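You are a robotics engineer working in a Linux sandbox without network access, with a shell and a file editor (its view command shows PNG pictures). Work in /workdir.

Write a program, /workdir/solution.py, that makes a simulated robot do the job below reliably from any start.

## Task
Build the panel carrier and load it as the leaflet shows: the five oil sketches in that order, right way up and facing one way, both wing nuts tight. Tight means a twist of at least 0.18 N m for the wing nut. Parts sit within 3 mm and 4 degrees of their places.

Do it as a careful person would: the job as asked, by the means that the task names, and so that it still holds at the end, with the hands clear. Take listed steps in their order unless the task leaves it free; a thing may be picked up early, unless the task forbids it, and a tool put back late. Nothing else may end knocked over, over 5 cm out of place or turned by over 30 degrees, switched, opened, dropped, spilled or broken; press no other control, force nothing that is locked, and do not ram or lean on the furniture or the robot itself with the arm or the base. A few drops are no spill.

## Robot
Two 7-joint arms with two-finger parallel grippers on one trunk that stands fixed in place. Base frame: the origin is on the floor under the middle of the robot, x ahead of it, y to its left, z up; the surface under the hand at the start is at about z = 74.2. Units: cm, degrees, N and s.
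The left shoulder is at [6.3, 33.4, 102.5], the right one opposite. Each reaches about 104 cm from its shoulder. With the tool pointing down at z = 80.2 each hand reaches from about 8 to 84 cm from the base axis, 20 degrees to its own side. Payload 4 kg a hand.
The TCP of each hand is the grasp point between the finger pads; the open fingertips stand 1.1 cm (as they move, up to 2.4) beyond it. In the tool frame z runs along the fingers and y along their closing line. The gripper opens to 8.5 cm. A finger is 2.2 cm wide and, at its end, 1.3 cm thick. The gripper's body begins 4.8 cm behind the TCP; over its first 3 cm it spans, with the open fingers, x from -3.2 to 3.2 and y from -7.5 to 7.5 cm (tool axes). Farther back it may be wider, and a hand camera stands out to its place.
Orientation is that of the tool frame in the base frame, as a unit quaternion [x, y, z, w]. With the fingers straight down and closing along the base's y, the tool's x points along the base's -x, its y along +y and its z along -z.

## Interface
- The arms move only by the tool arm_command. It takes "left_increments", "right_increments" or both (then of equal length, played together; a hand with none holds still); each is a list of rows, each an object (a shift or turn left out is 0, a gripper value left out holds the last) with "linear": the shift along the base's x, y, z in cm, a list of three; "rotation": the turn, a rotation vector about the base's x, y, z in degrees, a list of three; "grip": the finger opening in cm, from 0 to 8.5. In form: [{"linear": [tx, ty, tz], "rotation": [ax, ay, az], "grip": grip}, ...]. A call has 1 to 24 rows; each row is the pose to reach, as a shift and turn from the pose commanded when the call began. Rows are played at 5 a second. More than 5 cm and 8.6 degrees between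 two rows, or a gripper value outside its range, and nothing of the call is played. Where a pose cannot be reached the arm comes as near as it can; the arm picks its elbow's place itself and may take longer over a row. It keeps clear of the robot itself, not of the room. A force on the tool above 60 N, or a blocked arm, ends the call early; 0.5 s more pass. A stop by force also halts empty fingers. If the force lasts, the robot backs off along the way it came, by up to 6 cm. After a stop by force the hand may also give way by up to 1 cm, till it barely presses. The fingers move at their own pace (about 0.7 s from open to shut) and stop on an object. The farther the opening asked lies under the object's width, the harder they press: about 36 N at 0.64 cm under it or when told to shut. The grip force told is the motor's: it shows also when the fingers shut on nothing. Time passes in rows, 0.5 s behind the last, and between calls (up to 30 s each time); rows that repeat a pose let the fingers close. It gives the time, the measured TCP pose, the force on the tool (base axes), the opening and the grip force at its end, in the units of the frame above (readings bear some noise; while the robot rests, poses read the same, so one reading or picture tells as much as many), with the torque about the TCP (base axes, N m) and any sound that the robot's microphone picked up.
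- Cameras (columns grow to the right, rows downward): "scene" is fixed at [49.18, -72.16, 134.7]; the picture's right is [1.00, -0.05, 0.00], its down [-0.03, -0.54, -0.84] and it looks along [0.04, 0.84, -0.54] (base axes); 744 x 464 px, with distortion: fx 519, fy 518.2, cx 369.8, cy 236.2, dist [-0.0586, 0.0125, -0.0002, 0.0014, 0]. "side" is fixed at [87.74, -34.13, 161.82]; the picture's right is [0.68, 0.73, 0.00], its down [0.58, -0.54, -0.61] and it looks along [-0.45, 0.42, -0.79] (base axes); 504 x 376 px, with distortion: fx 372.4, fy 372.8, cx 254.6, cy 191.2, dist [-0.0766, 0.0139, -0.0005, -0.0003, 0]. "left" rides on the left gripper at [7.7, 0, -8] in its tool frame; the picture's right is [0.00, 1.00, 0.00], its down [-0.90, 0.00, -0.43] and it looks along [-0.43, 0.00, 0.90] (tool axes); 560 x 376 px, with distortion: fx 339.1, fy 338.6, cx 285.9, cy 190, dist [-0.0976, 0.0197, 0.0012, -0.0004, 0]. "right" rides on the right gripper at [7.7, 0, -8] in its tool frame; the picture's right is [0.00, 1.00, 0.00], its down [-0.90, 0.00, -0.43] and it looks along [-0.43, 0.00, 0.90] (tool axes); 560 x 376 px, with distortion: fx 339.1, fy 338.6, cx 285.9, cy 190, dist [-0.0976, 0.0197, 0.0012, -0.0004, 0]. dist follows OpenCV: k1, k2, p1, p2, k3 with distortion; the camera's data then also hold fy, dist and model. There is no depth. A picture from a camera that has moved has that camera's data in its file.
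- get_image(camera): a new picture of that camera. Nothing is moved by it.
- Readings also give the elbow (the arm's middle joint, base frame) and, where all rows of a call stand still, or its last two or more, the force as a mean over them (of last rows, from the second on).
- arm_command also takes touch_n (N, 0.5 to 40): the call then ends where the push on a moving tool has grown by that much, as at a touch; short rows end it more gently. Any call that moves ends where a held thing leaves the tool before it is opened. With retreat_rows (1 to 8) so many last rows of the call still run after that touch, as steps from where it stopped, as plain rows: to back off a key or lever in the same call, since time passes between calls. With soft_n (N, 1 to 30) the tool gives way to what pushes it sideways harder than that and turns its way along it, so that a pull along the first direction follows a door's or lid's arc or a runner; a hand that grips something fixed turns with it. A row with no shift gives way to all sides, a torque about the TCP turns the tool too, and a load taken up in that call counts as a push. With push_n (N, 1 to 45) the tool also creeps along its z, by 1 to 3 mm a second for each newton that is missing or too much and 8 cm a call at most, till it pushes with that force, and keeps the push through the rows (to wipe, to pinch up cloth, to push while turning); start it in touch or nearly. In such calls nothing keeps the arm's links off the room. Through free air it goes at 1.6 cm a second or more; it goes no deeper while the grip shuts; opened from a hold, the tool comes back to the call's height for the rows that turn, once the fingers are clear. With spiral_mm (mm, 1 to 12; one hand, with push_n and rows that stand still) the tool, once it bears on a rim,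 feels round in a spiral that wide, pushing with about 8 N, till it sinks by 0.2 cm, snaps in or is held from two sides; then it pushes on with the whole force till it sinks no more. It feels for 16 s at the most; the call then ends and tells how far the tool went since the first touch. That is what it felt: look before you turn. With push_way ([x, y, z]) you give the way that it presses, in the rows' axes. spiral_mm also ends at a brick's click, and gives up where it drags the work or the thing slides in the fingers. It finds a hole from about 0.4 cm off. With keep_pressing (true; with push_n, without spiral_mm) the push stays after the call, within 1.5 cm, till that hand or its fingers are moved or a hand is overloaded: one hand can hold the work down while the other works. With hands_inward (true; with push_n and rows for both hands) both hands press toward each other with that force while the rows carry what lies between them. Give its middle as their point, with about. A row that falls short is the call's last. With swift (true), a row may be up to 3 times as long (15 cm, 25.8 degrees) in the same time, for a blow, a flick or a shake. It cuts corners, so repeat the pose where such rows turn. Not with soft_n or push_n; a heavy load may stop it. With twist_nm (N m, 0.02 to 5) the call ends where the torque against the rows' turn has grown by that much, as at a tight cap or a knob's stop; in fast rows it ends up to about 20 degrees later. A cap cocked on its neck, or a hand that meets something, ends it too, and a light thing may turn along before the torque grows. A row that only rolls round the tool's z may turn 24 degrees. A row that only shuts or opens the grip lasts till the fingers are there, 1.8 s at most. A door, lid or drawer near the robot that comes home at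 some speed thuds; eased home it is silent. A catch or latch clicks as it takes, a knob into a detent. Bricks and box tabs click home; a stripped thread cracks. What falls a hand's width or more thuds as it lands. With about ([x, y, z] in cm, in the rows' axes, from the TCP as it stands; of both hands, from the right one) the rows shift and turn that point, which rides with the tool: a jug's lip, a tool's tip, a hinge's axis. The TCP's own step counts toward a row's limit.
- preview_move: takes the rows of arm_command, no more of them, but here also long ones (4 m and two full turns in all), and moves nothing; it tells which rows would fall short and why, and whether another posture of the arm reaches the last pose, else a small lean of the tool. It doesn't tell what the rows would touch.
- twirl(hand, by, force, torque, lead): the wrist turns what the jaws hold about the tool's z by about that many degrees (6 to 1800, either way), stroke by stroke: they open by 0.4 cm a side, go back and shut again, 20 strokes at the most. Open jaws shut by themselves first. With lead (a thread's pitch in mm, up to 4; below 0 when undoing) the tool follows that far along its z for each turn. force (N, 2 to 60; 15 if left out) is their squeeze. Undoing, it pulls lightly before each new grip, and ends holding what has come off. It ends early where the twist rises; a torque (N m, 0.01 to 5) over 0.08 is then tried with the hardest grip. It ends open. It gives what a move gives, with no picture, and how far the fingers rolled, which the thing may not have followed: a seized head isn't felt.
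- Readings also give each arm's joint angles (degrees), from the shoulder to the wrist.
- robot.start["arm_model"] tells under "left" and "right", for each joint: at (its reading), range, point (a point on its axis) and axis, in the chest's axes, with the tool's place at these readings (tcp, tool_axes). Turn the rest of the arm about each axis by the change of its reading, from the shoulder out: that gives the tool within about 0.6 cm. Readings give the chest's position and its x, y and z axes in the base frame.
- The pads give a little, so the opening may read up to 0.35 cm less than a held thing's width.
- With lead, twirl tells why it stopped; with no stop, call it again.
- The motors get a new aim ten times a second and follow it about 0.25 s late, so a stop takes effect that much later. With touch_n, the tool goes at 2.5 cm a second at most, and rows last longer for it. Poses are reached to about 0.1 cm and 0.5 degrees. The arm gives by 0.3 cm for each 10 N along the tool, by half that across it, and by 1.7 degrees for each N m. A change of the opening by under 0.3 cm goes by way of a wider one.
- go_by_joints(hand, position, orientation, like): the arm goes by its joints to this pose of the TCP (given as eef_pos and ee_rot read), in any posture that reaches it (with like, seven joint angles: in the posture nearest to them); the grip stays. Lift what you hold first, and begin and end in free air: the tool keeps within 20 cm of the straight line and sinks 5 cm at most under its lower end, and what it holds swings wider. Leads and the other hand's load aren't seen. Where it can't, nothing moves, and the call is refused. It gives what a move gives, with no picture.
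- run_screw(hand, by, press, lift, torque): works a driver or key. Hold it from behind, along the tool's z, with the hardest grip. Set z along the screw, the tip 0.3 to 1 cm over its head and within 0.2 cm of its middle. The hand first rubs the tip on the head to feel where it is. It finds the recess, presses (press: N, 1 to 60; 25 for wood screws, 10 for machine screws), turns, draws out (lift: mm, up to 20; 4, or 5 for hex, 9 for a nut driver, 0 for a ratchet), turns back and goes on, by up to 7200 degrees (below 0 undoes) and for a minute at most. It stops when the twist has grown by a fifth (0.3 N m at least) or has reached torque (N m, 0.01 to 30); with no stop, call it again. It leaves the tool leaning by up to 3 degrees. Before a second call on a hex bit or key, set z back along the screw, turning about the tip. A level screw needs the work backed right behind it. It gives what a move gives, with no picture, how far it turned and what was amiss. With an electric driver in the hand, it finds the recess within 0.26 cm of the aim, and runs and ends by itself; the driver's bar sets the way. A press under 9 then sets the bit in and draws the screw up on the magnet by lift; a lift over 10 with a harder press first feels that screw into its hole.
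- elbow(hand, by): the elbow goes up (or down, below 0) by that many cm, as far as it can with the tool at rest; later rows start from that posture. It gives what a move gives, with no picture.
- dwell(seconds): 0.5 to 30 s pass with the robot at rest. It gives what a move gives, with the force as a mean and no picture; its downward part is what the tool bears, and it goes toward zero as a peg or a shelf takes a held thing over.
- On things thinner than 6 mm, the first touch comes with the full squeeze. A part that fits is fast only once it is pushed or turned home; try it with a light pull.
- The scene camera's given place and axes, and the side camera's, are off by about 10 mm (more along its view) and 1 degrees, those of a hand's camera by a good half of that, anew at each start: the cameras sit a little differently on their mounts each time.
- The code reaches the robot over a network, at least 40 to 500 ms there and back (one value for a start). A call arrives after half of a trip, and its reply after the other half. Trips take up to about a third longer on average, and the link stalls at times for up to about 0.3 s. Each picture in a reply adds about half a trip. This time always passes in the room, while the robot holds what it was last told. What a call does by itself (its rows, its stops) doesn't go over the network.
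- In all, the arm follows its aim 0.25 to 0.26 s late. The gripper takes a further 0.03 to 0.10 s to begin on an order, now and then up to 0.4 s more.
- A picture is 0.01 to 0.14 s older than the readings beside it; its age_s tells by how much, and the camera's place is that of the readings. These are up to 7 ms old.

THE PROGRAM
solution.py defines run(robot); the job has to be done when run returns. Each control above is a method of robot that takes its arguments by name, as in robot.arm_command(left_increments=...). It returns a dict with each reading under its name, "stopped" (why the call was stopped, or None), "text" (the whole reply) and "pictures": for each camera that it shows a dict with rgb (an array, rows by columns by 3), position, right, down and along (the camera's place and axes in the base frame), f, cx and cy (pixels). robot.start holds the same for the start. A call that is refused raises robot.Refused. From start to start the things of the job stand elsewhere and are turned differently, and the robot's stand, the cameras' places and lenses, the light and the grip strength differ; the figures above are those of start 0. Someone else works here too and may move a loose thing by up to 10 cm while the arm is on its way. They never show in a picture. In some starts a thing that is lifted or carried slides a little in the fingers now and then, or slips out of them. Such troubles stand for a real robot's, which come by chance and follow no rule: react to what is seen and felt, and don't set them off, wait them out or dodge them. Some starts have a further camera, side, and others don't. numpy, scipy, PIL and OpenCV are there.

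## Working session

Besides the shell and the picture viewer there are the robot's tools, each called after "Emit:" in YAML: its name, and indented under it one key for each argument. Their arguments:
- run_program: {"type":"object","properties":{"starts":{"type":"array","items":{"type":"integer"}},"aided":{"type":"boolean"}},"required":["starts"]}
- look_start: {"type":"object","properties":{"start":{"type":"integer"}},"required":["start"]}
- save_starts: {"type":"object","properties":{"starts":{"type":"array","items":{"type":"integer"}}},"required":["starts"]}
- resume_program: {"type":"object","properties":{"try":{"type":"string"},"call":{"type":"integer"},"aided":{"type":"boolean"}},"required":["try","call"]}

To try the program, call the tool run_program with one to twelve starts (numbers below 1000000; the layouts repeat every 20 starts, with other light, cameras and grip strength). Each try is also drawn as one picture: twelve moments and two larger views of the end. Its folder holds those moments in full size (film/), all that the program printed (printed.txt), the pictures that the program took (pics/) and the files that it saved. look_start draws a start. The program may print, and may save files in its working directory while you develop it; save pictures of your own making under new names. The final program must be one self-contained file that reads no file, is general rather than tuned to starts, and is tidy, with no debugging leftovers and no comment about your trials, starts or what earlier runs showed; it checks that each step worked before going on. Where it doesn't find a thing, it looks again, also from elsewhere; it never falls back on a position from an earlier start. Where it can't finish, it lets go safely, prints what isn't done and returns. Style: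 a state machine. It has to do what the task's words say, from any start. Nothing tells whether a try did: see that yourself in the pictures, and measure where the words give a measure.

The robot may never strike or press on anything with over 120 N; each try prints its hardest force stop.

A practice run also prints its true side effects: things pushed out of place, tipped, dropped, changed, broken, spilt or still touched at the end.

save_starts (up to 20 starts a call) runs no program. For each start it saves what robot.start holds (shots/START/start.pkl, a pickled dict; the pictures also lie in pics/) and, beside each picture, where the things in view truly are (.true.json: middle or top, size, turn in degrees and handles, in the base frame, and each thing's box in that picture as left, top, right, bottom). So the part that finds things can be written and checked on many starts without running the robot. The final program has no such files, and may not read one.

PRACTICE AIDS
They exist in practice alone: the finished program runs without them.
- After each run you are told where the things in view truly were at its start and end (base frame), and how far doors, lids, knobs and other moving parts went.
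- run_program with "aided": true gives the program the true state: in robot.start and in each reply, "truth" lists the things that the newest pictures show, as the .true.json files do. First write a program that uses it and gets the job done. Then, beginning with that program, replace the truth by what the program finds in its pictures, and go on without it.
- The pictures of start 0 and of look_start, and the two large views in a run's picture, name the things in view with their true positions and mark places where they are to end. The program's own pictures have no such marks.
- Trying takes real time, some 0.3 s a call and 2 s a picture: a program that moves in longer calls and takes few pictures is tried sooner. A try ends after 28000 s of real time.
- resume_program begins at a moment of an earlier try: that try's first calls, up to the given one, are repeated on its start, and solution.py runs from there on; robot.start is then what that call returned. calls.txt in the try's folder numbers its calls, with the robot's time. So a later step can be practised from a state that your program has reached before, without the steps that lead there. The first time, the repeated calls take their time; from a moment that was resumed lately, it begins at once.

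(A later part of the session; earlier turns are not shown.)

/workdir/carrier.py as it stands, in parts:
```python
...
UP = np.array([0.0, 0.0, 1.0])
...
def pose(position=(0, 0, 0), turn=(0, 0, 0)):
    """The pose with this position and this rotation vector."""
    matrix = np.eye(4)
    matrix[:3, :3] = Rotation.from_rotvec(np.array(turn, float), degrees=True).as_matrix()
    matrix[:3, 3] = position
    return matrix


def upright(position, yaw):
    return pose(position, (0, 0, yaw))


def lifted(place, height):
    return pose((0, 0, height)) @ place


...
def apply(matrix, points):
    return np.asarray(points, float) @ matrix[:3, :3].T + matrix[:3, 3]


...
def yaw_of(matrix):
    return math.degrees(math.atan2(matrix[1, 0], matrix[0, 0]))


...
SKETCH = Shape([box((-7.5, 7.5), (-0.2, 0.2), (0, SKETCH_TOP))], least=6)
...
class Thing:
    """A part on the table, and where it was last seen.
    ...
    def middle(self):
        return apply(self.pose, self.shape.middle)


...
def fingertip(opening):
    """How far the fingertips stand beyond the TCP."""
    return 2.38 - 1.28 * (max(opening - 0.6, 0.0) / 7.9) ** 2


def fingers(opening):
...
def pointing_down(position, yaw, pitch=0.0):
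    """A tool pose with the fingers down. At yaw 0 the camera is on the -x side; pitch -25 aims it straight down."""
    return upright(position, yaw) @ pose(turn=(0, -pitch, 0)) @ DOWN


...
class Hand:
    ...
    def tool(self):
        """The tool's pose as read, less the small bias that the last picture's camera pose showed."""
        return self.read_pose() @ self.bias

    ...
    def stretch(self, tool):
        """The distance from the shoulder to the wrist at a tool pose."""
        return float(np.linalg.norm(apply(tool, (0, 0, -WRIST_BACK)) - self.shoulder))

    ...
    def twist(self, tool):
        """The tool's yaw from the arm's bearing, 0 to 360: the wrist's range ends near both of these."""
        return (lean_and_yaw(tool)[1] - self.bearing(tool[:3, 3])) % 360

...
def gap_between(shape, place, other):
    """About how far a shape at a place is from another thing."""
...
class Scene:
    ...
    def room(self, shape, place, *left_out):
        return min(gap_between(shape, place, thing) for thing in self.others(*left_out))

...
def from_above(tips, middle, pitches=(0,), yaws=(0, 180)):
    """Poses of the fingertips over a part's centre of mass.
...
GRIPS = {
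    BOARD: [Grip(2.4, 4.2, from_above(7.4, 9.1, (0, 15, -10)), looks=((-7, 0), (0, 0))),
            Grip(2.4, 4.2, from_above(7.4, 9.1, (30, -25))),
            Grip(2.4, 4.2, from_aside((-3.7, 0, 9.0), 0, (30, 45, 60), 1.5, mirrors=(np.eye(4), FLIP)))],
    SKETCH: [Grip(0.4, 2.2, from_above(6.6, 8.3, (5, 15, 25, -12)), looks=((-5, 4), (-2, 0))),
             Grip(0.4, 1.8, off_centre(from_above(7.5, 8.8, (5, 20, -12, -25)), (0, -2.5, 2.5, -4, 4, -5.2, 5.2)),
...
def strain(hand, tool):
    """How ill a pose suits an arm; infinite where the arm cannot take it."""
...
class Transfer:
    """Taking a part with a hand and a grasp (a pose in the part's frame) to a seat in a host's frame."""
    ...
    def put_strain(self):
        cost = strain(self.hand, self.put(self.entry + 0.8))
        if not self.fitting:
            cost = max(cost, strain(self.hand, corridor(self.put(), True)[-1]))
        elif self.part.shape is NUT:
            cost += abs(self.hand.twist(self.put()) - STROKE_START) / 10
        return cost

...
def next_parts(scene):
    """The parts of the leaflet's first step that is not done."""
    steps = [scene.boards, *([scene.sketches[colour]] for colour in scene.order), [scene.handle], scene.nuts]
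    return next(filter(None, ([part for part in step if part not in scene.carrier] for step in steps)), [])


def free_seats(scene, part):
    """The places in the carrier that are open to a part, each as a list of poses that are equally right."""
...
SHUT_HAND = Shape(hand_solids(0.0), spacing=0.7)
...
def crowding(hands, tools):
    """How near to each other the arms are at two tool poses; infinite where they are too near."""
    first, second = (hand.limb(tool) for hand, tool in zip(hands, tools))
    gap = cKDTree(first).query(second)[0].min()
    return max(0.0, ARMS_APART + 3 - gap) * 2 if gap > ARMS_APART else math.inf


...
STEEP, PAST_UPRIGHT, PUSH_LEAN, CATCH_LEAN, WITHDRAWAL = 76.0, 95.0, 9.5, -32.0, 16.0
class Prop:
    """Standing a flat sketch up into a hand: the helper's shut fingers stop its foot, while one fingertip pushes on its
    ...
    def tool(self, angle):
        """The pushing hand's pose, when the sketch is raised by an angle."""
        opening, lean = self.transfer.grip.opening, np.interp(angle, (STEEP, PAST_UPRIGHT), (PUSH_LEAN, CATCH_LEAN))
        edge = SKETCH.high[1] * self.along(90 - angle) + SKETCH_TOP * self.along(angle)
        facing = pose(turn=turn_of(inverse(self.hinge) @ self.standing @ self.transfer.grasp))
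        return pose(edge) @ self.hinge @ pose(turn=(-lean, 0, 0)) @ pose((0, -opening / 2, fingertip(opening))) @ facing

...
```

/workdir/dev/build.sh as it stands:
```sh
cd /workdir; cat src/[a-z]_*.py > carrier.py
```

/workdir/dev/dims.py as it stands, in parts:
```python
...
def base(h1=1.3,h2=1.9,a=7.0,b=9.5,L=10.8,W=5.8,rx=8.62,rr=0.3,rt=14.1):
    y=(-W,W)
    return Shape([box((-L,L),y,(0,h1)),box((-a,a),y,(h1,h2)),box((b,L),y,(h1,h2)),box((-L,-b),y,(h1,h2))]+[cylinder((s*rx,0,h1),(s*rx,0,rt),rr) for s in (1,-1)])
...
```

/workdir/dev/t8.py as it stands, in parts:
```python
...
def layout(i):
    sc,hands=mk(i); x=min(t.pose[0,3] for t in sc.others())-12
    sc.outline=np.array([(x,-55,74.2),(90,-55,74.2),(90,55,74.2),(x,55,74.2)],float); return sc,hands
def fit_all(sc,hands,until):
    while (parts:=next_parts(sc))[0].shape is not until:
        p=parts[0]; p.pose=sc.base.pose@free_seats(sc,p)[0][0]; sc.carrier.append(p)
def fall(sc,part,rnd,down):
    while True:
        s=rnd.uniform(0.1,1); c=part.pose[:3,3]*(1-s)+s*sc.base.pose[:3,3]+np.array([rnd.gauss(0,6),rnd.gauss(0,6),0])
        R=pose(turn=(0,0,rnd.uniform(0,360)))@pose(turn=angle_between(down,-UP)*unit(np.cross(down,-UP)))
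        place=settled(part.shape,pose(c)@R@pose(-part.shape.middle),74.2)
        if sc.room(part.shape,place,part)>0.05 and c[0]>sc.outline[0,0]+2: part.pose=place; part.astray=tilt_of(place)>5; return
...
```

```bash
cd /workdir; cat src/a_geometry.py src/b_parts.py; cat dev/t8.py
```

```text
import contextlib
import functools
import itertools
import math

import cv2
import numpy as np
from scipy import fft, ndimage
from scipy.cluster.vq import kmeans2
from scipy.optimize import least_squares
from scipy.sparse import csgraph, coo_array
from scipy.spatial import ConvexHull, cKDTree
from scipy.spatial.transform import Rotation

UP = np.array([0.0, 0.0, 1.0])


# ---------------------------------------------------------------- poses (4 x 4, cm, degrees)

def pose(position=(0, 0, 0), turn=(0, 0, 0)):
    """The pose with this position and this rotation vector."""
    matrix = np.eye(4)
    matrix[:3, :3] = Rotation.from_rotvec(np.array(turn, float), degrees=True).as_matrix()
    matrix[:3, 3] = position
    return matrix


def upright(position, yaw):
    return pose(position, (0, 0, yaw))


def lifted(place, height):
    return pose((0, 0, height)) @ place


def inverse(matrix):
    return np.linalg.inv(matrix)


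def apply(matrix, points):
    return np.asarray(points, float) @ matrix[:3, :3].T + matrix[:3, 3]


def turn_of(matrix):
    return Rotation.from_matrix(matrix[:3, :3]).as_rotvec(degrees=True)


def yaw_of(matrix):
    return math.degrees(math.atan2(matrix[1, 0], matrix[0, 0]))


def tilt_of(matrix):
    return math.degrees(math.acos(min(1.0, max(-1.0, matrix[2, 2]))))


def wrap(angle, period=360.0):
    return (angle + period / 2) % period - period / 2


def angle_between(a, b):
    return math.degrees(math.atan2(np.linalg.norm(np.cross(a, b)), np.dot(a, b)))


def unit(vectors):
    vectors = np.asarray(vectors, float)
    return vectors / (np.linalg.norm(vectors, axis=-1, keepdims=True) + 1e-12)


def distance(a, b):
    """The level distance between two poses."""
    return float(np.linalg.norm(a[:2, 3] - b[:2, 3]))


def turned(place, point, turn):
    """The pose turned by a rotation vector about a point."""
    return pose(point, turn) @ pose(np.negative(point)) @ place


def from_axes(position, axes):
    left, _, right = np.linalg.svd(np.array(axes, float).T)
    matrix = pose(position)
    matrix[:3, :3] = left @ right
    return matrix


HALF_TURN = upright((0, 0, 0), 180)


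# ---------------------------------------------------------------- shapes

def box(x, y, z):
    return np.array(list(itertools.product(x, y, z)), float)


def ring(centre, u, v, count=20):
    angles = np.linspace(0, 2 * np.pi, count, endpoint=False)[:, None]
    return np.array(centre, float) + np.cos(angles) * u + np.sin(angles) * v


def cylinder(start, end, radius, end_radius=None):
    axis = unit(np.subtract(end, start))
    u = unit(np.cross(axis, (0.0, 1.0, 0.0) if abs(axis[1]) < 0.9 else UP))
    v = np.cross(axis, u)
    end_radius = end_radius or radius
    return np.vstack([ring(start, radius * u, radius * v), ring(end, end_radius * u, end_radius * v)])


class Solids:
    """A union of convex solids, each given by its corners."""

    def __init__(self, solids):
        self.solids = solids
        self.hulls = [ConvexHull(solid) for solid in solids]
        self.planes = [np.unique(np.round(hull.equations, 6), axis=0) for hull in self.hulls]
        self.corners = np.vstack(solids)
        self.low, self.high = self.corners.min(0), self.corners.max(0)
        self.middle = (self.low + self.high) / 2
        self.radius = float(np.linalg.norm(self.corners - self.middle, axis=1).max())

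    def at(self, place):
        return [apply(place, solid) for solid in self.solids]

    def clearance(self, points):
        """About how far each point lies outside."""
        return np.min([(points @ p[:, :3].T + p[:, 3]).max(1) for p in self.planes], axis=0)

    def hides(self, points, eye, grow=-0.01):
        """Which points lie behind the solids, seen from the eye."""
        hidden = np.zeros(len(points), bool)
        for planes in self.planes:
            at_point = points @ planes[:, :3].T + planes[:, 3] - grow
            slope = planes[:, :3] @ eye + planes[:, 3] - grow - at_point
            slope[np.abs(slope) < 1e-9] = 1e-9
            crossing = -at_point / slope
            enter = np.where(slope < 0, crossing, 0).max(1)
            leave = np.where(slope > 0, crossing, 1).min(1)
            hidden |= np.maximum(enter, 0) < np.minimum(leave, 1)
        return hidden


class Shape(Solids):
    """Solids with sample points on their edges and round the holes in their top."""

    def __init__(self, solids, holes=(), spacing=0.25, least=1):
        super().__init__(solids)
        self.holes = holes
        edges = [edge for hull in self.hulls for edge in self._edges(hull)]
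        for centre, radius in holes:
            rim = ring(centre, (radius, 0, 0), (0, radius, 0))
            edges += [(a, b, UP, UP) for a, b in zip(rim, np.roll(rim, 1, 0))]
        samples, weights = [], []
        for a, b, first, second in edges:
            count = max(least, round(np.linalg.norm(b - a) / spacing))
            samples += [(a + (b - a) * (k + 0.5) / count, unit(b - a), first, second) for k in range(count)]
            weights += [min(1.0, (6 / count) ** 0.5)] * count
        points, tangents, first, second = np.array(samples).transpose(1, 0, 2)
        cosine = (first * second).sum(1)
        sharp = (cosine < 0.8) | (cosine > 0.9999)
        outside = points + 0.004 * (first + second)
        across = 0.02 * unit(first - second) * sharp[:, None]
        keep = np.minimum(self.clearance(outside + across), self.clearance(outside - across)) > 0
        self.points, self.tangents, self.sharp = points[keep], tangents[keep], sharp[keep]
        self.normals, self.weights = np.stack([first[keep], second[keep]]), np.array(weights)[keep]

    @staticmethod
    def _edges(hull):
        for i, neighbours in enumerate(hull.neighbors):
            for j in neighbours[neighbours > i]:
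                first, second = hull.equations[i, :3], hull.equations[j, :3]
                if first @ second < 0.9999:
                    a, b = hull.points[np.intersect1d(hull.simplices[i], hull.simplices[j])]
                    yield a, b, first, second

    def patches(self):
        """Some patches of the open surface: their middles, and their normals scaled by their share of it."""
        random = np.random.default_rng(0)
        triangles = np.vstack([hull.points[hull.simplices] for hull in self.hulls])
        areas = np.linalg.norm(np.cross(triangles[:, 1] - triangles[:, 0], triangles[:, 2] - triangles[:, 0]), axis=1)
        drawn = random.choice(len(triangles), 4000, p=areas / areas.sum())
        points = np.einsum('nk,nkj->nj', random.dirichlet((1, 1, 1), len(drawn)), triangles[drawn])
        normals = np.vstack([hull.equations[:, :3] for hull in self.hulls])[drawn]
        free = self.clearance(points + 0.6 * normals) > 0
        points, normals = points[free], normals[free]
        labels = kmeans2(np.c_[points, 0.2 * self.radius * normals], 70, minit='++', seed=0)[1]
        groups = [labels == label for label in np.unique(labels)]
        return np.array([points[g].mean(0) for g in groups]), np.array([normals[g].sum(0) / len(points) for g in groups])

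    def outline(self, eye):
        """The edge samples that show from the eye, as rows: point, tangent, outward way on a silhouette, weight."""
        facing = ((eye - self.points) * self.normals).sum(2) > 0
        shown = np.where(self.sharp, facing.any(0), facing[0] != facing[1])
        shown[shown] = ~self.hides(self.points[shown], eye)
        outward = self.normals.sum(0) * (facing[0] != facing[1])[:, None]
        return np.c_[self.points, self.tangents, outward, self.weights][shown]


def relief(solids, xy, grow):
    """The lowest and the highest point over each level point of some convex solids, widened by a length."""
    low, high = np.full(xy.shape[:-1], np.inf), np.full(xy.shape[:-1], -np.inf)
    for solid in solids:
        planes = ConvexHull(solid).equations
        near = ((xy > solid[:, :2].min(0) - grow) & (xy < solid[:, :2].max(0) + grow)).all(-1)
        slope = np.where(np.abs(planes[:, 2]) < 1e-6, 1e-6, planes[:, 2])
        z = (grow * np.hypot(planes[:, 0], planes[:, 1]) - xy[near] @ planes[:, :2].T - planes[:, 3]) / slope
        enter = np.where(slope < 0, z, solid[:, 2].min()).max(1)
        leave = np.where(slope > 0, z, solid[:, 2].max()).min(1)
        low[near] = np.minimum(low[near], np.where(enter < leave, enter, np.inf))
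        high[near] = np.maximum(high[near], np.where(enter < leave, leave, -np.inf))
    return low, high


# ---------------------------------------------------------------- the parts
# Each part's frame has its origin in the middle of its foot, x along its length and z up.

HOUSING_Z, DECK_Z = 1.2, 1.7
ROD_X, ROD_TOP = 8.62, 14.05
BOARD_TOP, BORE_Y, GROOVE_PITCH, GROOVE_FLOOR = 10.86, -0.4, 2.0, 0.6
SKETCH_TOP, SLOT_Z = 10.0, 0.6
BAR_TOP, GRIP_Z = 1.1, 4.33
HUB_TOP, NUT_TOP, THREAD_PITCH = 1.0, 2.26, 0.1
NUT_SEAT_Z = HOUSING_Z + BOARD_TOP + BAR_TOP
LEAFLET_WIDTH, LEAFLET_DEPTH, LEAFLET_HEIGHT = 42.0, 18.6, 26.5


def base_shape():
    width = (-5.8, 5.8)
    solids = [box((-10.8, 10.8), width, (0, HOUSING_Z))]
    solids += [box(x, width, (HOUSING_Z, DECK_Z)) for x in ((-10.8, -9.48), (-6.95, 6.95), (9.48, 10.8))]
    solids += [cylinder((x, 0, HOUSING_Z), (x, 0, ROD_TOP), 0.29) for x in (-ROD_X, ROD_X)]
    return Shape(solids)


def board_shape():
    """The grooves are on the +y side."""
    walls = [-5.6] + [k * GROOVE_PITCH + side * 0.28 for k in range(-2, 3) for side in (-1, 1)] + [5.6]
    solids = [box((-5.6, 5.6), (-1.2, GROOVE_FLOOR), (0, BOARD_TOP))]
    solids += [box(rib, (GROOVE_FLOOR, 1.2), (0, BOARD_TOP)) for rib in zip(walls[::2], walls[1::2])]
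    return Shape(solids, [((0, BORE_Y, BOARD_TOP), 0.355)], spacing=0.2)


def handle_shape():
    solids = [box((-10.4, 10.4), (-1.5, 1.5), (0, BAR_TOP)), cylinder((-3.6, 0, GRIP_Z), (3.6, 0, GRIP_Z), 0.45)]
    solids += [cylinder((x, 0, BAR_TOP), (x, 0, GRIP_Z - 0.8), 0.45) for x in (-4.5, 4.5)]
    return Shape(solids, [((x, 0, BAR_TOP), 0.365) for x in (-ROD_X, ROD_X)], spacing=0.2)


def nut_shape():
    wings = [cylinder((x, -0.2, 1.58), (x, 0.2, 1.58), 0.66) for x in (-1.2, 1.2)]
    return Shape([cylinder((0, 0, 0), (0, 0, HUB_TOP), 0.85)] + wings, [((0, 0, HUB_TOP), 0.31)], spacing=0.1)


def leaflet_shape():
    """The origin is the middle of the lower edge; the sheet leans back toward +y."""
    side = [(0, 0), (LEAFLET_DEPTH, LEAFLET_HEIGHT), (LEAFLET_DEPTH, 0)]
    return Shape([np.array([(x, y, z) for x in (-LEAFLET_WIDTH / 2, LEAFLET_WIDTH / 2) for y, z in side])],
                 spacing=0.5)


BASE, BOARD, HANDLE, NUT, LEAFLET = base_shape(), board_shape(), handle_shape(), nut_shape(), leaflet_shape()
SKETCH = Shape([box((-7.5, 7.5), (-0.2, 0.2), (0, SKETCH_TOP))], least=6)
STAND = Shape([box((-5.5, 5.5), (-13.5, 13.5), (0, 2.4))])
# Either end of a board may be its top.
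FLIP = turned(np.eye(4), BOARD.middle, (0, 180, 0))


class Thing:
    """A part on the table, and where it was last seen.

    It is lost while it has to be looked for, and astray unless it stands on the table or in the stand.
    """

    def __init__(self, name, shape, place=None):
        self.name, self.shape, self.pose = name, shape, place
        self.lost = self.astray = False
        self.colour = name if shape is SKETCH else None

    @property
    def middle(self):
        return apply(self.pose, self.shape.middle)


# ---------------------------------------------------------------- the gripper, in its tool frame

WRIST_BACK = 30.95
CAMERA_MOUNT = pose((7.695, 0, -7.97), (-19.98, -19.98, 88.38))


def fingertip(opening):
    """How far the fingertips stand beyond the TCP."""
    return 2.38 - 1.28 * (max(opening - 0.6, 0.0) / 7.9) ** 2


def fingers(opening):
    tip, half = fingertip(opening), opening / 2
    solids = []
    for side in (-1, 1):
        solids.append(box((-1.1, 1.1), (side * half, side * (half + 1.35)), (tip - 3.8, tip)))
        solids.append(box((-1.5, 1.5), (side * half, side * (half + 1.9)), (tip - 6, tip - 2.6)))
        solids.append(box((-1.9, 1.9), (0, side * min(7.5, half + 5.8)), (-8, tip - 5.0)))
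    return solids


def hand_solids(opening):
    body = [box((-3.3, 3.3), (-6.5, 6.5), (-9, -4.8)), cylinder((0, 0, -9), (0, 0, -36), 4.8)[::2],
            box((-5.5, 0), (-2.5, 2.5), (-13, -8.7)), box((4.5, 11), (-2.5, 2.5), (-13, -6.3)),
            box((3, 8), (-5, 5), (-22, -14.5))]
    return fingers(opening) + body
"""offline planning of rescues on the 20 layouts"""
from plan1 import *
import random, time, sys
def layout(i):
    sc,hands=mk(i); x=min(t.pose[0,3] for t in sc.others())-12
    sc.outline=np.array([(x,-55,74.2),(90,-55,74.2),(90,55,74.2),(x,55,74.2)],float); return sc,hands
def fit_all(sc,hands,until):
    while (parts:=next_parts(sc))[0].shape is not until:
        p=parts[0]; p.pose=sc.base.pose@free_seats(sc,p)[0][0]; sc.carrier.append(p)
def fall(sc,part,rnd,down):
    while True:
        s=rnd.uniform(0.1,1); c=part.pose[:3,3]*(1-s)+s*sc.base.pose[:3,3]+np.array([rnd.gauss(0,6),rnd.gauss(0,6),0])
        R=pose(turn=(0,0,rnd.uniform(0,360)))@pose(turn=angle_between(down,-UP)*unit(np.cross(down,-UP)))
        place=settled(part.shape,pose(c)@R@pose(-part.shape.middle),74.2)
        if sc.room(part.shape,place,part)>0.05 and c[0]>sc.outline[0,0]+2: part.pose=place; part.astray=tilt_of(place)>5; return
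def solve(sc,hands,part):
    out=[]
    for _ in range(5):
        t0=time.time()
        if not part.astray and (t:=plan_fitting(sc,hands,[part])): out.append('fit'); return out
        if h:=plan_prop(sc,hands,part):
            out.append(f'prop {h.transfer.hand.name[0]} c{h.cost:.0f} {time.time()-t0:.0f}s'); return out
        if not part.colour and (t:=plan_relay(sc,hands,part)) and (t.cost<=35 or not (plan_hoist(sc,hands,part) or plan_drag(sc,hands,part))):
            out.append(f'relay g{GRIPS[part.shape].index(t.grip)} {t.hand.name[0]} c{t.cost:.0f} d{distance(t.seat,part.pose):.0f} {time.time()-t0:.0f}s'); part.pose=right_way_up(part.shape,settled(part.shape,t.seat,74.2)); part.astray=not stands(part.shape,part.pose); continue
        if h:=plan_hoist(sc,hands,part):
            out.append(f'hoist c{h.cost:.0f} {time.time()-t0:.0f}s'); part.pose=h.goal; part.astray=False; continue
        if d:=plan_drag(sc,hands,part):
            ter=Terrain(sc,part); dep=ter.depth(ter.blocked(part.shape.at(part.pose),part.middle))
            worst=max(dep[ter.plan.index(part.middle+t[:3,3]-d.tools[0][:3,3])] for t in d.tools)
            out.append(f'drag {d.hand.name[0]} {len(d.tools)}st dep{worst:.1f} to {apply(d.goal,part.shape.middle)[:2].round()} {time.time()-t0:.0f}s'); part.pose=d.goal; part.astray=not stands(part.shape,d.goal); continue
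        out.append(f'NONE {time.time()-t0:.0f}s'); return out
    return out+['LOOP']
if __name__=='__main__':
    kind=sys.argv[1]
    for i in map(int,sys.argv[2:]):
        rnd=random.Random(i); sc,hands=layout(i%20)
        shape,down={'board':(BOARD,(0,1,0)),'nut':(NUT,(0,.887,.462)),'sk':(SKETCH,(0,rnd.choice((-1,1)),0)),'rnut':(NUT,(.3,.954,0)),'dnut':(NUT,(0,1e-6,1)),'unut':(NUT,(0,0,-1)),'handle':(HANDLE,(0,.953,.302)),'uhandle':(HANDLE,(0,0,-1)),'uboard':(BOARD,(0,0,-1))}[kind]
        fit_all(sc,hands,shape)
        for _ in range(rnd.randrange(5) if shape is SKETCH else 0):
            p=next_parts(sc)[0]; p.pose=sc.base.pose@free_seats(sc,p)[0][0]; sc.carrier.append(p)
        part=rnd.choice(next_parts(sc)); fall(sc,part,rnd,np.array(down,float))
        rest=[p for p in next_parts(sc) if p is not part]
        if rest and all(gap_between(part.shape,part.pose,o)>0.3 for o in sc.carrier) and (t:=plan_fitting(sc,hands,rest)): t.part.pose=sc.base.pose@t.seat; sc.carrier.append(t.part)
        print(i,part.middle[:2].round(),f'room{sc.room(part.shape,part.pose,part):.1f}',' | '.join(solve(sc,hands,part)),flush=True)
```

```bash
cd /workdir; sed -n 305,478p src/g_job.py
```

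```text
        return self.take_hold(over)

    def take_hold(self, over):
        """Goes the last way to the part and shuts the fingers on it; over: how far to draw back if that fails."""
        transfer = self.transfer
        hand, part = transfer.hand, transfer.part
        blocked = hand.move(transfer.take(), step=0.5, turn_step=4, touch_n=4)
        if not blocked:
            hand.set_grip(0)
        self.note('gripped', blocked, hand.opening, hand.reading[hand.name + '_grasp_force'], inverse(transfer.take()) @ hand.tool)
        if blocked or not self.gripping():
            self.scene.failed_takes.append(transfer.take())
            hand.set_grip(transfer.grip.opening)
            hand.move(transfer.take(over), step=1.0, touch_n=8)
            raise Setback(f'the fingers did not get hold of the {part.name}', part)
        self.use(hand)
        self.holder = hand
        # The pads square the part up; only what lies in their plane is kept of the tool's error.
        error = inverse(transfer.take()) @ hand.tool
        transfer.grasp = transfer.grasp @ pose(error[:3, 3] * (1, 0, 1), turn_of(error) * (0, 1, 0))
        if transfer.fitting:
            self.measure_held()
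        return 'lift'

    def lift(self):
        """Draws the part straight up from its place, unless something else comes up with it."""
        transfer, hand, start = self.transfer, self.hand, self.hand.tool
        caught = hand.shift(LIFT * UP, step=0.5, rest=0, touch_n=7 if transfer.part.shape is BOARD else 3)
        self.note('lifted', caught, hand.force, hand.reading[hand.name + '_grasp_force'])
        self.expect_held()
        if caught:
            hand.move(start, step=0.5, touch_n=8)
            hand.set_grip(transfer.grip.opening)
            raise Setback(f'the {transfer.part.name} is caught', transfer.part)
        return 'carry' if transfer.fitting else 'set_down'

    def carry(self):
        """Takes the part over its seat, looking at it and at the carrier from two places."""
        transfer, views = self.transfer, []
        for shift in transfer.grip.looks:
            hover = transfer.put(transfer.entry + max(2.0, transfer.overlap() + 0.4 if transfer.part.colour else 0))
            hover = pose(pointing_down((0, 0, 0), lean_and_yaw(hover)[1])[:3, :2] @ shift) @ hover
            if views:
                self.go(hover, step=1.0, rest=2, touch_n=8)
            else:
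                self.travel(self.overhead(hover))
            views.append(self.view())
            self.see_carrier(views)
        return {BOARD: 'thread_board', SKETCH: 'gauge', HANDLE: 'gauge', NUT: 'start_nut'}[transfer.part.shape]

    def gauge(self):
        """Touches a board's top or a rod with each end of the part, to learn how it has slid and turned in the fingers."""
        transfer, hand = self.transfer, self.hand
        rest_x, rest_y = (ROD_X + BORE_Y, -GROOVE_PITCH / 2) if transfer.part.colour else (ROD_X, 0)
        top = transfer.host.pose @ transfer.seat @ pose((0, rest_y, transfer.entry))
        reach, leading, touches = ENDS[SKETCH], transfer.leading_end(), []

        def heights(values):
            grasp = transfer.slid(*values)
            return [apply(inverse(top) @ tool @ inverse(grasp), corner)[2] for tool, corner in touches]

        drop, doubt = 0.0, transfer.overlap() + 0.8
        for end, step in ((leading, 0.2), (-leading, 0.12)):
            corner = np.array([end * reach, 0, 0])
            tool = top @ pose((end * rest_x, 0, drop), (0, end * 8, 0)) @ pose(-corner) @ transfer.grasp
            self.go(lifted(tool, doubt), touch_n=4)
            touched = hand.move(lifted(tool, -1.9), step=step, touch_n=1.5)
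            self.expect_held()
            if not touched:
                raise Setback(f'the {transfer.part.name} hangs askew in the fingers', again='put_back')
            touches.append((hand.tool, corner))
            drop, doubt = heights((0, 0))[0], 1.9
            self.go(lifted(hand.tool, 2), rest=0)
        self.note('gauge', np.array(heights((0, 0))), least_squares(heights, (0, 0)).x)
        transfer.grasp = transfer.slid(*least_squares(heights, (0, 0)).x)
        self.go(transfer.put(transfer.entry + 1.0))
        self.measure_held()
        return 'insert'

    def line_up(self):
        """Brings the part just over its way in."""
        transfer = self.transfer
        for _ in range(3):
            self.hand.move(transfer.put(transfer.entry + 0.25), touch_n=3)
            error = transfer.misfit()
            self.note('align', error, self.hand.reading['stopped'])
            if np.abs(error[:2, 3]).max() < 0.06 and np.abs(turn_of(error)).max() < 0.4:
                break

    def lower(self, by, step, touch):
        """Lowers the held part until it touches. Returns how far it then is over its seat."""
        stopped = self.hand.shift((0, 0, -by), step=step, touch_n=touch)
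        self.note('lower', stopped, self.transfer.misfit(), self.hand.force, self.hand.torque)
        self.expect_held()
        return self.transfer.misfit()[2, 3]

    def feel_round(self, push, width):
        self.hand.play([self.hand.tool] * 4, push_n=push, spiral_mm=width, push_way=[0, 0, -1])
        self.note('spiral', self.hand.reading['stopped'], self.transfer.misfit(), self.hand.force)
        self.expect_held()
        return self.transfer.misfit()[2, 3]

    def thread_board(self):
        """Sets the board's bore on its rod."""
        transfer = self.transfer
        for _ in range(3):
            self.line_up()
            if self.lower(1.2, 0.15, 2) < transfer.entry - 0.5 or self.feel_round(6, 3) < transfer.entry - 0.5:
                return 'seat'
        raise Setback('the board did not go on its rod')

    def insert(self):
        """Eases a part in, one end after the other: each end sinks slowly while it swings to and fro over its way in."""
        transfer, hand = self.transfer, self.hand
        reach, entry = ENDS[transfer.part.shape], transfer.host.pose @ lifted(transfer.seat, transfer.entry)
        inward = -transfer.leading_end()
        corner = pose((-inward * reach, 0, 0))

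        def tool(first, second):
            """The first end at this (inward, across, up) from its way in, and the second at this (across, up)."""
            turn = inward * np.degrees([0, first[2] - second[1], second[0] - first[1]]) / (2 * reach)
            return entry @ corner @ pose(np.multiply(first, (inward, 1, 1)), turn) @ inverse(corner) @ transfer.grasp

        share = np.linspace(0, 1, 22)
        width = SWING * np.minimum(1, 4 * (1 - share))
        along, across, sinking = width * np.sin(10 * np.pi * share), width * np.sin(6 * np.pi * share), 0.1 - 0.65 * share
        if transfer.part.colour:
            # The first corner is kept clear of its groove's floor, and then drawn toward it to free the other.
            first, second = np.full_like(share, 0.28), np.full_like(share, -0.12)
        else:
            first, second = 0.6 * along, 0.3 * along
        stopped = hand.play([tool((first[0], 0, 0.2), (0, 1.2))] * 4, touch_n=4)
        free = hand.force[2]
        for poses in ([tool((x, y, z), (y, z + 1.0)) for x, y, z in zip(first, across, sinking)],
                      [tool((x, 0, -0.65), (y, z)) for x, y, z in zip(second, across, sinking)]):
            stopped = stopped or hand.play(poses + poses[-1:] * 2, touch_n=12)
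            self.note('stage', stopped, inverse(entry) @ transfer.held_pose(), hand.force @ entry[:3, :3], hand.torque @ entry[:3, :3], hand.force[2] - free)
            self.expect_held()
            if stopped:
                raise Setback(f'the {transfer.part.name} met something')
            if hand.force[2] - free > 1.8:
                raise Setback(f'an end of the {transfer.part.name} did not go in')
        return 'seat'

    def seat(self):
        """Slides the part down into its seat; a board that stands on the housing's rim is wiggled in.

        A sketch is let go a little earlier, since only the fingers' ends fit between it and its neighbour.
        """
        transfer, hand = self.transfer, self.hand
        for attempt in range(7 if transfer.part.shape is BOARD else 3):
            height = transfer.misfit()[2, 3]
            if attempt and transfer.part.shape is BOARD and height < 1:
                wiggle = [upright((0, 0.15 * math.sin(4 * angle), 0), (1 + attempt) * math.sin(angle))
                          for angle in np.linspace(0, 2 * np.pi, 22)]
                seat = lifted(transfer.host.pose @ transfer.seat, height)
                hand.play([seat @ step @ transfer.grasp for step in wiggle], push_n=5, push_way=[0, 0, -1])
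                self.note('wiggle', hand.reading['stopped'], transfer.misfit(), hand.force)
                self.go(transfer.put(transfer.misfit()[2, 3] + 0.3))
            elif attempt:
                self.go(transfer.put(height + 0.2))
            short = transfer.overlap() - FINGER_END if transfer.part.colour else -0.7
            height = self.lower(transfer.misfit()[2, 3] - short, 0.4, 3.5 + 2 * min(attempt, 2))
            if height > max(short, 0) + 0.25:
                self.view()
                height = transfer.misfit()[2, 3]
            if height < -0.55 and not transfer.part.colour:
                raise Setback(f'the {transfer.part.name} met no seat', self.scene.base)
            if height < max(short, 0) + 0.25:
                return 'release'
        raise Setback(f'the {transfer.part.name} did not go home')

    def release(self):
        scene, transfer = self.scene, self.transfer
```

```bash
cd /workdir; cat src/d_hand.py; cat dev/plan1.py; cat dev/h_cyc.py; cat dev/h_inj.py
```

```text
# ---------------------------------------------------------------- moving a hand

DOWN = pose(turn=(0, 180, 0))
ROWS_PER_CALL = 20
FELL_SHORT = 'fell short'
UPPER_ARM, FOREARM = 42.08, 31.43
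LEAST_REACH, NEAR_REACH, EASY_REACH, FULL_REACH = 27.0, 33.0, 69.0, 73.0


def pointing_down(position, yaw, pitch=0.0):
    """A tool pose with the fingers down. At yaw 0 the camera is on the -x side; pitch -25 aims it straight down."""
    return upright(position, yaw) @ pose(turn=(0, -pitch, 0)) @ DOWN


def lean_and_yaw(tool):
    """Splits a tool's orientation into a yaw about the vertical and the lean (a rotation vector) that follows it."""
    axis = np.cross(-UP, tool[:3, 2])
    lean = unit(axis) * math.degrees(math.atan2(np.linalg.norm(axis), -tool[2, 2]))
    return lean, yaw_of(pose(turn=-lean) @ tool @ DOWN)


def increments(start, poses):
    return [{'linear': (p[:3, 3] - start[:3, 3]).tolist(), 'rotation': turn_of(p @ inverse(start)).tolist()} for p in poses]


class Hand:
    """One arm with its gripper and camera."""

    def __init__(self, robot, name):
        self.robot, self.name = robot, name
        self.side = 1 if name == 'left' else -1
        start = robot.start
        model = start['arm_model'][name]
        chest = from_axes(start['chest position'], start['chest axes'])
        self.shoulder = apply(chest, model['point'][1])
        self.roll_sign = -np.sign(np.dot(model['axis'][6], model['tool_axes'][2]))
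        self.reading, self.bias = start, np.eye(4)
        self.easy_angles = self.angles
        self.eye = Eye(CAMERA_MOUNT)

    def read_pose(self):
        matrix = pose(self.reading[self.name + '_eef_pos'])
        matrix[:3, :3] = Rotation.from_quat(self.reading[self.name + '_ee_rot']).as_matrix()
        return matrix

    @property
    def tool(self):
        """The tool's pose as read, less the small bias that the last picture's camera pose showed."""
        return self.read_pose() @ self.bias

    @property
    def opening(self):
        return self.reading[self.name + '_width']

    @property
    def force(self):
        return np.array(self.reading.get(self.name + '_mean force') or self.reading[self.name + '_ft_force'])

    @property
    def torque(self):
        return np.array(self.reading[self.name + '_wrist_torque'])

    @property
    def angles(self):
        return list(self.reading[self.name + '_joint angles'])

    @property
    def wrist(self):
        """About the present twist, told by the last joint and so not limited to one turn."""
        return 180 + self.roll_sign * self.angles[6]

    def stretch(self, tool):
        """The distance from the shoulder to the wrist at a tool pose."""
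        return float(np.linalg.norm(apply(tool, (0, 0, -WRIST_BACK)) - self.shoulder))

    def bearing(self, position):
        return math.degrees(math.atan2(position[1] - self.shoulder[1], position[0] - self.shoulder[0]))

    def twist(self, tool):
        """The tool's yaw from the arm's bearing, 0 to 360: the wrist's range ends near both of these."""
        return (lean_and_yaw(tool)[1] - self.bearing(tool[:3, 3])) % 360

    def joints(self, tool):
        """About where the shoulder, the raised elbow and the wrist are at a tool pose within reach."""
        wrist = apply(tool, -WRIST_BACK * UP)
        way, span = unit(wrist - self.shoulder), self.stretch(tool)
        cosine = (UPPER_ARM ** 2 + span ** 2 - FOREARM ** 2) / (2 * UPPER_ARM * span)
        upper_arm = cosine * way + math.sqrt(1 - cosine ** 2) * unit(UP - way * way[2])
        return self.shoulder, self.shoulder + UPPER_ARM * upper_arm, wrist

    def limb(self, tool):
        """Points along the arm at a tool pose within reach."""
        shoulder, elbow, wrist = self.joints(tool)
        return np.vstack([np.linspace(shoulder, elbow, 8), np.linspace(elbow, wrist, 6)])

    def wrist_angles(self, tool):
        """About how far the wrist is bent and rolled at a tool pose within reach."""
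        shoulder, elbow, wrist = self.joints(tool)
        axis = np.cross(wrist - elbow, tool[:3, 2])
        axis *= np.sign(axis @ np.cross(UP, wrist - shoulder))
        return angle_between(wrist - elbow, tool[:3, 2]), angle_between(axis, -tool[:3, 1])

    def within_reach(self, tool):
        """The pose, raised or leaned outward as far as the arm needs to reach it easily."""
        while self.stretch(tool) < NEAR_REACH:
            tool = lifted(tool, 1)
        axis = unit(np.cross(tool[:3, 3] - self.shoulder, UP))
        for lean in range(0, 61):
            leaned = pose(tool[:3, 3], lean * axis) @ pose(-tool[:3, 3]) @ tool
            if self.stretch(leaned) <= EASY_REACH:
                break
        return leaned

    def path(self, target, step, turn_step):
        """Poses from the present one to the target; the wrist turns the way that its range allows."""
        twist = self.wrist + wrap(self.twist(self.tool) - self.wrist)
        here, there = self.tool[:3, 3], target[:3, 3]
        (lean, yaw), (new_lean, new_yaw) = lean_and_yaw(self.tool), lean_and_yaw(target)
        turn = wrap(new_yaw - yaw)
        if abs(turn) > 12 or distance(self.tool, target) > 5:
            turn = self.twist(target) + self.bearing(there) - twist - self.bearing(here)
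        count = max(1, math.ceil(np.linalg.norm(there - here) / step),
                    math.ceil(math.hypot(turn, np.linalg.norm(new_lean - lean)) / turn_step))
        return [pose(here + share * (there - here), lean + share * (new_lean - lean))
                @ pointing_down((0, 0, 0), yaw + share * turn) for share in np.arange(1, count + 1) / count]

    def play(self, poses, grip=None, **options):
        """One call through these poses. Returns why it was stopped, or None."""
        rows = increments(self.tool, poses)
        if grip is not None:
            for row in rows:
                row['grip'] = min(float(grip), 8.5)
        self.reading = self.robot.arm_command(**{self.name + '_increments': rows}, **options)
        stopped = self.reading['stopped']
        miss = inverse(poses[-1]) @ self.tool
        if not stopped and (np.linalg.norm(miss[:3, 3]) > 0.8 or np.linalg.norm(turn_of(miss)) > 3):
            stopped = FELL_SHORT
        return stopped

    def move(self, target, grip=None, step=3.5, turn_step=8.0, rest=1, **options):
        """Goes straight to a pose. Returns why it was stopped, or None."""
        poses = self.path(target, step, turn_step)
        calls = math.ceil(len(poses) / ROWS_PER_CALL)
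        for k in range(calls):
            part = poses[k * len(poses) // calls:(k + 1) * len(poses) // calls]
            stopped = self.play(part + part[-1:] * (rest if k == calls - 1 else 0), grip, **options)
            if stopped:
                return stopped
        return None

    def shift(self, by, **options):
        return self.move(pose(by) @ self.tool, **options)

    def roll(self, by, step, **options):
        """Turns the downward tool about the vertical, counterclockwise from above for by > 0."""
        count = math.ceil(abs(by) / step)
        return self.play([self.tool @ upright((0, 0, 0), -by * (k + 1) / count) for k in range(count)], **options)

    def unwind(self, limit):
        """Goes back to an easy posture, a little higher, if one of the arm's rolling joints has wound past the limit."""
        if max(abs(angle) for angle in self.angles[:5:2]) > limit:
            tool = self.within_reach(lifted(self.tool, 6))
            self.reading = self.robot.go_by_joints(
                hand=self.name, position=tool[:3, 3].tolist(), like=self.easy_angles[:6] + self.angles[6:],
                orientation=Rotation.from_matrix(tool[:3, :3]).as_quat().tolist())

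    def set_grip(self, opening):
        return self.play([self.tool] * 2, opening)

    def view(self):
        picture = self.robot.get_image(camera=self.name)['pictures'][self.name]
        view = View(picture, self.eye, self.opening)
        bias = inverse(self.read_pose()) @ view.tool
        if np.linalg.norm(bias[:3, 3]) < 0.2 and np.linalg.norm(turn_of(bias)) < 0.5:
            self.bias = bias
        return view

    def viewpoint(self, target, yaw, pitch, span):
        """The tool pose from which the camera has the target a little above the picture's middle, at that distance."""
        camera = pointing_down((0, 0, 0), yaw, pitch) @ self.eye.mount
        return pointing_down(np.asarray(target) - apply(camera, span * unit((0, -0.1, 1))), yaw, pitch)
from find1 import *
import pickle
ORDER=('purple','blue','green','yellow','red')
class R: pass
def mk(i):
    r=R(); r.start=pickle.load(open(f'/workdir/shots/{i}/start.pkl','rb')); hands=[Hand(r,n) for n in('right','left')]
    sc=Scene(74.2); sc.order=ORDER; sc.base.pose=tr(i,'carrier base')[0]; sc.handle.pose=tr(i,'carrying handle')[0]
    for t,p in zip(sc.boards+sc.nuts,tr(i,'grooved end board')+tr(i,'wing nut')): t.pose=p
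    for c in ORDER: sc.sketches[c].pose=tr(i,c+' oil sketch')[0]
    sc.place_stand()
    L=tr(i,'leaflet')
    sc.leaflet.pose=L[0]@pose((0,-9.5,0)) if L else upright((sc.base.pose[0,3]+28,0,74.2),-90)
    if sc.base.pose[:3,1]@sc.sketches['red'].pose[:3,1]<0: sc.base.pose=sc.base.pose@HALF_TURN
    x=min(t.pose[0,3] for t in sc.others())-12
    sc.outline=np.array([(x,-55,74.2),(90,-55,74.2),(90,55,74.2),(x,55,74.2)],float)
    return sc,hands
def go(sc,hands):
    out=[]
    while parts:=next_parts(sc):
        t=plan_fitting(sc,hands,parts) or plan_relay(sc,hands,parts[0])
        if t is None: out.append(parts[0].name.upper()+' NONE'); break
        room=sc.room(t.grip.hand_shape,t.take(),t.part)
        out.append(('' if t.fitting else f'RELAY{GRIPS[t.part.shape].index(t.grip)} {distance(t.seat,t.part.pose):.0f}cm ')+f"{t.part.name[:2]}{t.hand.name[0].upper()} {t.cost:.0f}"+(f" p{180-tilt_of(t.grasp):.0f}" if tilt_of(t.grasp)<179 else '')+(f" r{room:.1f}" if room<1.5 else ''))
        t.part.pose=t.host.pose@t.seat
        if t.fitting: sc.carrier.append(t.part)
    return out
if __name__=='__main__':
  for i in (list(map(int,sys.argv[1:])) or range(20)):
    t=time.time(); print(i,' | '.join(go(*mk(i))),round(time.time()-t),flush=True)
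"""practice hook: lets a part go on each carry, and has it recovered, again and again"""
from hx import *
import random, time, carrier
LIMIT=600
def hook(job,state,kinds=('nut',)):
    job.survey(); sc=job.scene; rnd=random.Random(int(sc.base.pose[0,3]*3)); t0=time.time()
    cur=[0]; parts={'nut':sc.nuts[:1],'handle':[sc.handle],'board':sc.boards[:1]}
    carrier.next_parts=lambda s: parts[kinds[cur[0]//2%len(kinds)]]
    def carry(s):
        t=s.transfer; h=t.hand; cur[0]+=1; s.setbacks=s.rescues=0
        s.note('RECOVERED',t.part.name)
        s.rise(); path=h.path(s.overhead(t.put(t.entry+2)),3.0,8)
        path=path[:max(1,int(len(path)*rnd.uniform(0.02,0.25)))]
        for k in range(0,len(path),20): h.play(path[k:k+20])
        h.move(h.tool@pose(turn=(rnd.uniform(-25,25),rnd.uniform(-25,25),0))); h.set_grip(t.grip.width+0.5); s.robot.dwell(seconds=1); h.set_grip(0)
        s.note('INJECTED',t.part.name,t.held_pose(),truth(s,t.part.name)); s.expect_held()
    Job.carry=carry
    for name in('choose','recover'):
        def w(f): return lambda s: None if time.time()-t0>LIMIT else f(s)
        setattr(Job,name,w(getattr(Job,name)))
    job.run('choose')
"""practice hook: lets chosen parts go once, somewhere on the way"""
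from hx import *
import random
def inject(job,kinds,seed=None):
    carry=Job.carry; rnd=random.Random(seed); todo=list(kinds)
    def c(s):
        t=s.transfer; h=t.hand; key='sketch' if t.part.colour else t.part.name
        if seed is None and not hasattr(s,'seeded'): s.seeded=1; rnd.seed(int(s.scene.base.pose[0,3]*3))
        if key in todo and not getattr(t.part,'was_dropped',0):
            todo.remove(key); t.part.was_dropped=1
            s.rise(); path=h.path(s.overhead(t.put(t.entry+2)),3.0,8)
            path=path[:max(1,int(len(path)*rnd.uniform(0.05,0.9)))]
            for k in range(0,len(path),20): h.play(path[k:k+20])
            h.set_grip(t.grip.width+0.5); s.robot.dwell(seconds=1); h.set_grip(0)
            s.note('INJECTED',t.part.name,t.held_pose()); s.expect_held()
        return carry(s)
    Job.carry=c
def hook(job,state):
    inject(job,['board','handle','nut','nut']); job.run(state)
```

```bash
cd /workdir; sh dev/build.sh; cd dev; cat > p1.py <<'EOF'
from t8 import *
import carrier
def case(i):
    rnd=random.Random(i); sc,hands=layout(i%20)
    down=(0,rnd.choice((-1,1)),0)
    fit_all(sc,hands,SKETCH)
    for _ in range(rnd.randrange(5)):
        p=next_parts(sc)[0]; p.pose=sc.base.pose@free_seats(sc,p)[0][0]; sc.carrier.append(p)
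    part=rnd.choice(next_parts(sc)); fall(sc,part,rnd,np.array(down,float))
    return sc,hands,part
def explain(sc,hands,sketch):
    hinge = upright((*sketch.pose[:2, 3], sc.table_z), yaw_of(sketch.pose @ pose(turn=(0, -90, 0))) - 90)
    print('hinge',hinge[:3,3].round(1),round(yaw_of(hinge)),'up',sketch.pose[:3,2].round(2),'hinge y',hinge[:3,1].round(2), 'z',sketch.middle[2].round(2))
    for hand,helper in itertools.permutations(hands):
        for tips,_ in from_above(6.6,8.3):
            t=Transfer(sketch, hand, GRIPS[SKETCH][0], tips @ pose(-fingertip(0.4) * UP), sc.base, free_seats(sc, sketch)[0][0])
            p=Prop(sc,t,helper,hinge)
            tools=[p.tool(a) for a in (0,38,76,95)]+[p.standing@t.grasp]
            print(hand.name,'cost',p.cost,'strain',[round(strain(hand,x),1) for x in tools],'put',round(t.put_strain(),1),'room',[round(sc.room(t.grip.hand_shape,x,sketch),1) for x in tools])
            for side, behind in itertools.product((-1, 1), (18, 32)):
                stop = pose(turn=-side * behind * UP) @ pose(turn=(0, side * 45, 0)) @ pointing_down((0, 0, 0), 90)
                tips = apply(stop, np.vstack(fingers(0)[::3]))
                stop = hinge @ pose((0, -0.5, 0) - tips[np.argmin(tips[:, 2] - 0.1 * tips[:, 1])]) @ stop
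                stops = [stop, lifted(stop, 6), stop @ pose(-WITHDRAWAL * UP)]
                s=[round(strain(helper,x),1) for x in stops]
                if max(s)<1e9 and max(strain(hand,x) for x in tools[:3])<1e9:
                    print('    ',side,behind,s,'crowd',[round(crowding((hand,helper),(x,stop)),1) for x in tools[:3]],'gap',[round(gap_between(t.grip.hand_shape,x,Thing('h',SHUT_HAND,stop)),1) for x in tools[:3]],'room',[round(sc.room(SHUT_HAND,x,sketch),1) for x in stops])
                else: print('    ',side,behind,s,'stretch',round(helper.stretch(stop)),'twist',round(helper.twist(stop)))
if __name__=='__main__':
    for i in map(int,sys.argv[1:]):
        sc,hands,part=case(i); print('case',i,part.middle.round(1)); explain(sc,hands,part)
EOF
python p1.py 0 10 2>&1 | cut -c1-200
```

```text
case 0 [50.7 -4.4 74.4]
hinge [45.9 -5.5 74.2] -78 up [0.98 0.21 0.  ] hinge y [0.98 0.21 0.  ] z 74.4
right cost inf strain [0.1, 0.1, 0.1, 1.0, 0.1] put 3.2 room [np.float64(2.4), np.float64(3.7), np.float64(5.8), np.float64(6.5), np.float64(4.7)]
     -1 18 [1.2, 1.2, inf] stretch 34 twist 76
     -1 32 [1.3, 1.4, inf] stretch 33 twist 90
     1 18 [4.6, 4.6, inf] stretch 71 twist 40
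     1 32 [3.1, 3.0, inf] stretch 67 twist 26
right cost inf strain [0.5, 0.5, 0.6, 1.5, 0.6] put 2.3 room [np.float64(2.4), np.float64(3.7), np.float64(5.8), np.float64(6.2), np.float64(4.7)]
     -1 18 [1.2, 1.2, inf] stretch 34 twist 76
     -1 32 [1.3, 1.4, inf] stretch 33 twist 90
     1 18 [4.6, 4.6, inf] stretch 71 twist 40
     1 32 [3.1, 3.0, inf] stretch 67 twist 26
left cost inf strain [1.6, 1.6, 1.6, 1.7, 1.6] put 2.3 room [np.float64(2.4), np.float64(3.7), np.float64(5.8), np.float64(6.5), np.float64(4.7)]
     -1 18 [inf, inf, 2.3] stretch 54 twist 354
     -1 32 [inf, inf, inf] stretch 49 twist 8
     1 18 [1.4, 1.4, 2.0] crowd [0.0, 0.0, 0.0] gap [np.float64(1.8), np.float64(0.1), np.float64(-1.1)] room [np.float64(-0.8), np.float64(1.1), np.float64(3.6)]
     1 32 [2.5, 2.6, 5.1] crowd [0.0, 0.0, 0.0] gap [np.float64(1.6), np.float64(0.3), np.float64(-1.1)] room [np.float64(0.9), np.float64(2.1), 5.0]
left cost inf strain [0.3, 0.2, 0.0, 0.0, 0.0] put 0.0 room [np.float64(2.4), np.float64(3.7), np.float64(5.8), np.float64(6.2), np.float64(4.7)]
     -1 18 [inf, inf, 2.3] stretch 54 twist 354
     -1 32 [inf, inf, inf] stretch 49 twist 8
     1 18 [1.4, 1.4, 2.0] crowd [0.0, 0.0, 0.0] gap [np.float64(1.8), np.float64(0.1), np.float64(-1.1)] room [np.float64(-0.8), np.float64(1.1), np.float64(3.6)]
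     1 32 [2.5, 2.6, 5.1] crowd [0.0, 0.0, 0.0] gap [np.float64(1.6), np.float64(0.3), np.float64(-1.1)] room [np.float64(0.9), np.float64(2.1), 5.0]
case 10 [ 77.8 -39.6  74.4]
hinge [ 76.4 -34.8  74.2] -164 up [ 0.28 -0.96  0.  ] hinge y [ 0.28 -0.96  0.  ] z 74.4
right cost inf strain [inf, inf, inf, inf, inf] put 0.7 room [5.0, 5.0, 5.0, np.float64(3.2), np.float64(4.2)]
     -1 18 [inf, inf, inf] stretch 104 twist 348
     -1 32 [inf, inf, inf] stretch 98 twist 2
     1 18 [inf, inf, inf] stretch 81 twist 312
     1 32 [inf, inf, 2.8] stretch 78 twist 298
right cost inf strain [inf, inf, inf, 1.3, 3.4] put 0.1 room [5.0, 5.0, 5.0, np.float64(0.8), np.float64(4.2)]
     -1 18 [inf, inf, inf] stretch 104 twist 348
     -1 32 [inf, inf, inf] stretch 98 twist 2
     1 18 [inf, inf, inf] stretch 81 twist 312
     1 32 [inf, inf, 2.8] stretch 78 twist 298
left cost inf strain [inf, inf, inf, inf, inf] put inf room [5.0, 5.0, 5.0, np.float64(3.2), np.float64(4.2)]
     -1 18 [inf, inf, inf] stretch 89 twist 304
     -1 32 [inf, inf, inf] stretch 86 twist 318
     1 18 [0.2, 0.2, 0.2] stretch 48 twist 268
     1 32 [0.1, 0.1, 0.1] stretch 49 twist 254
left cost inf strain [inf, inf, inf, inf, inf] put 2.8 room [5.0, 5.0, 5.0, np.float64(0.8), np.float64(4.2)]
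     -1 18 [inf, inf, inf] stretch 89 twist 304
     -1 32 [inf, inf, inf] stretch 86 twist 318
     1 18 [0.2, 0.2, 0.2] stretch 48 twist 268
     1 32 [0.1, 0.1, 0.1] stretch 49 twist 254
```

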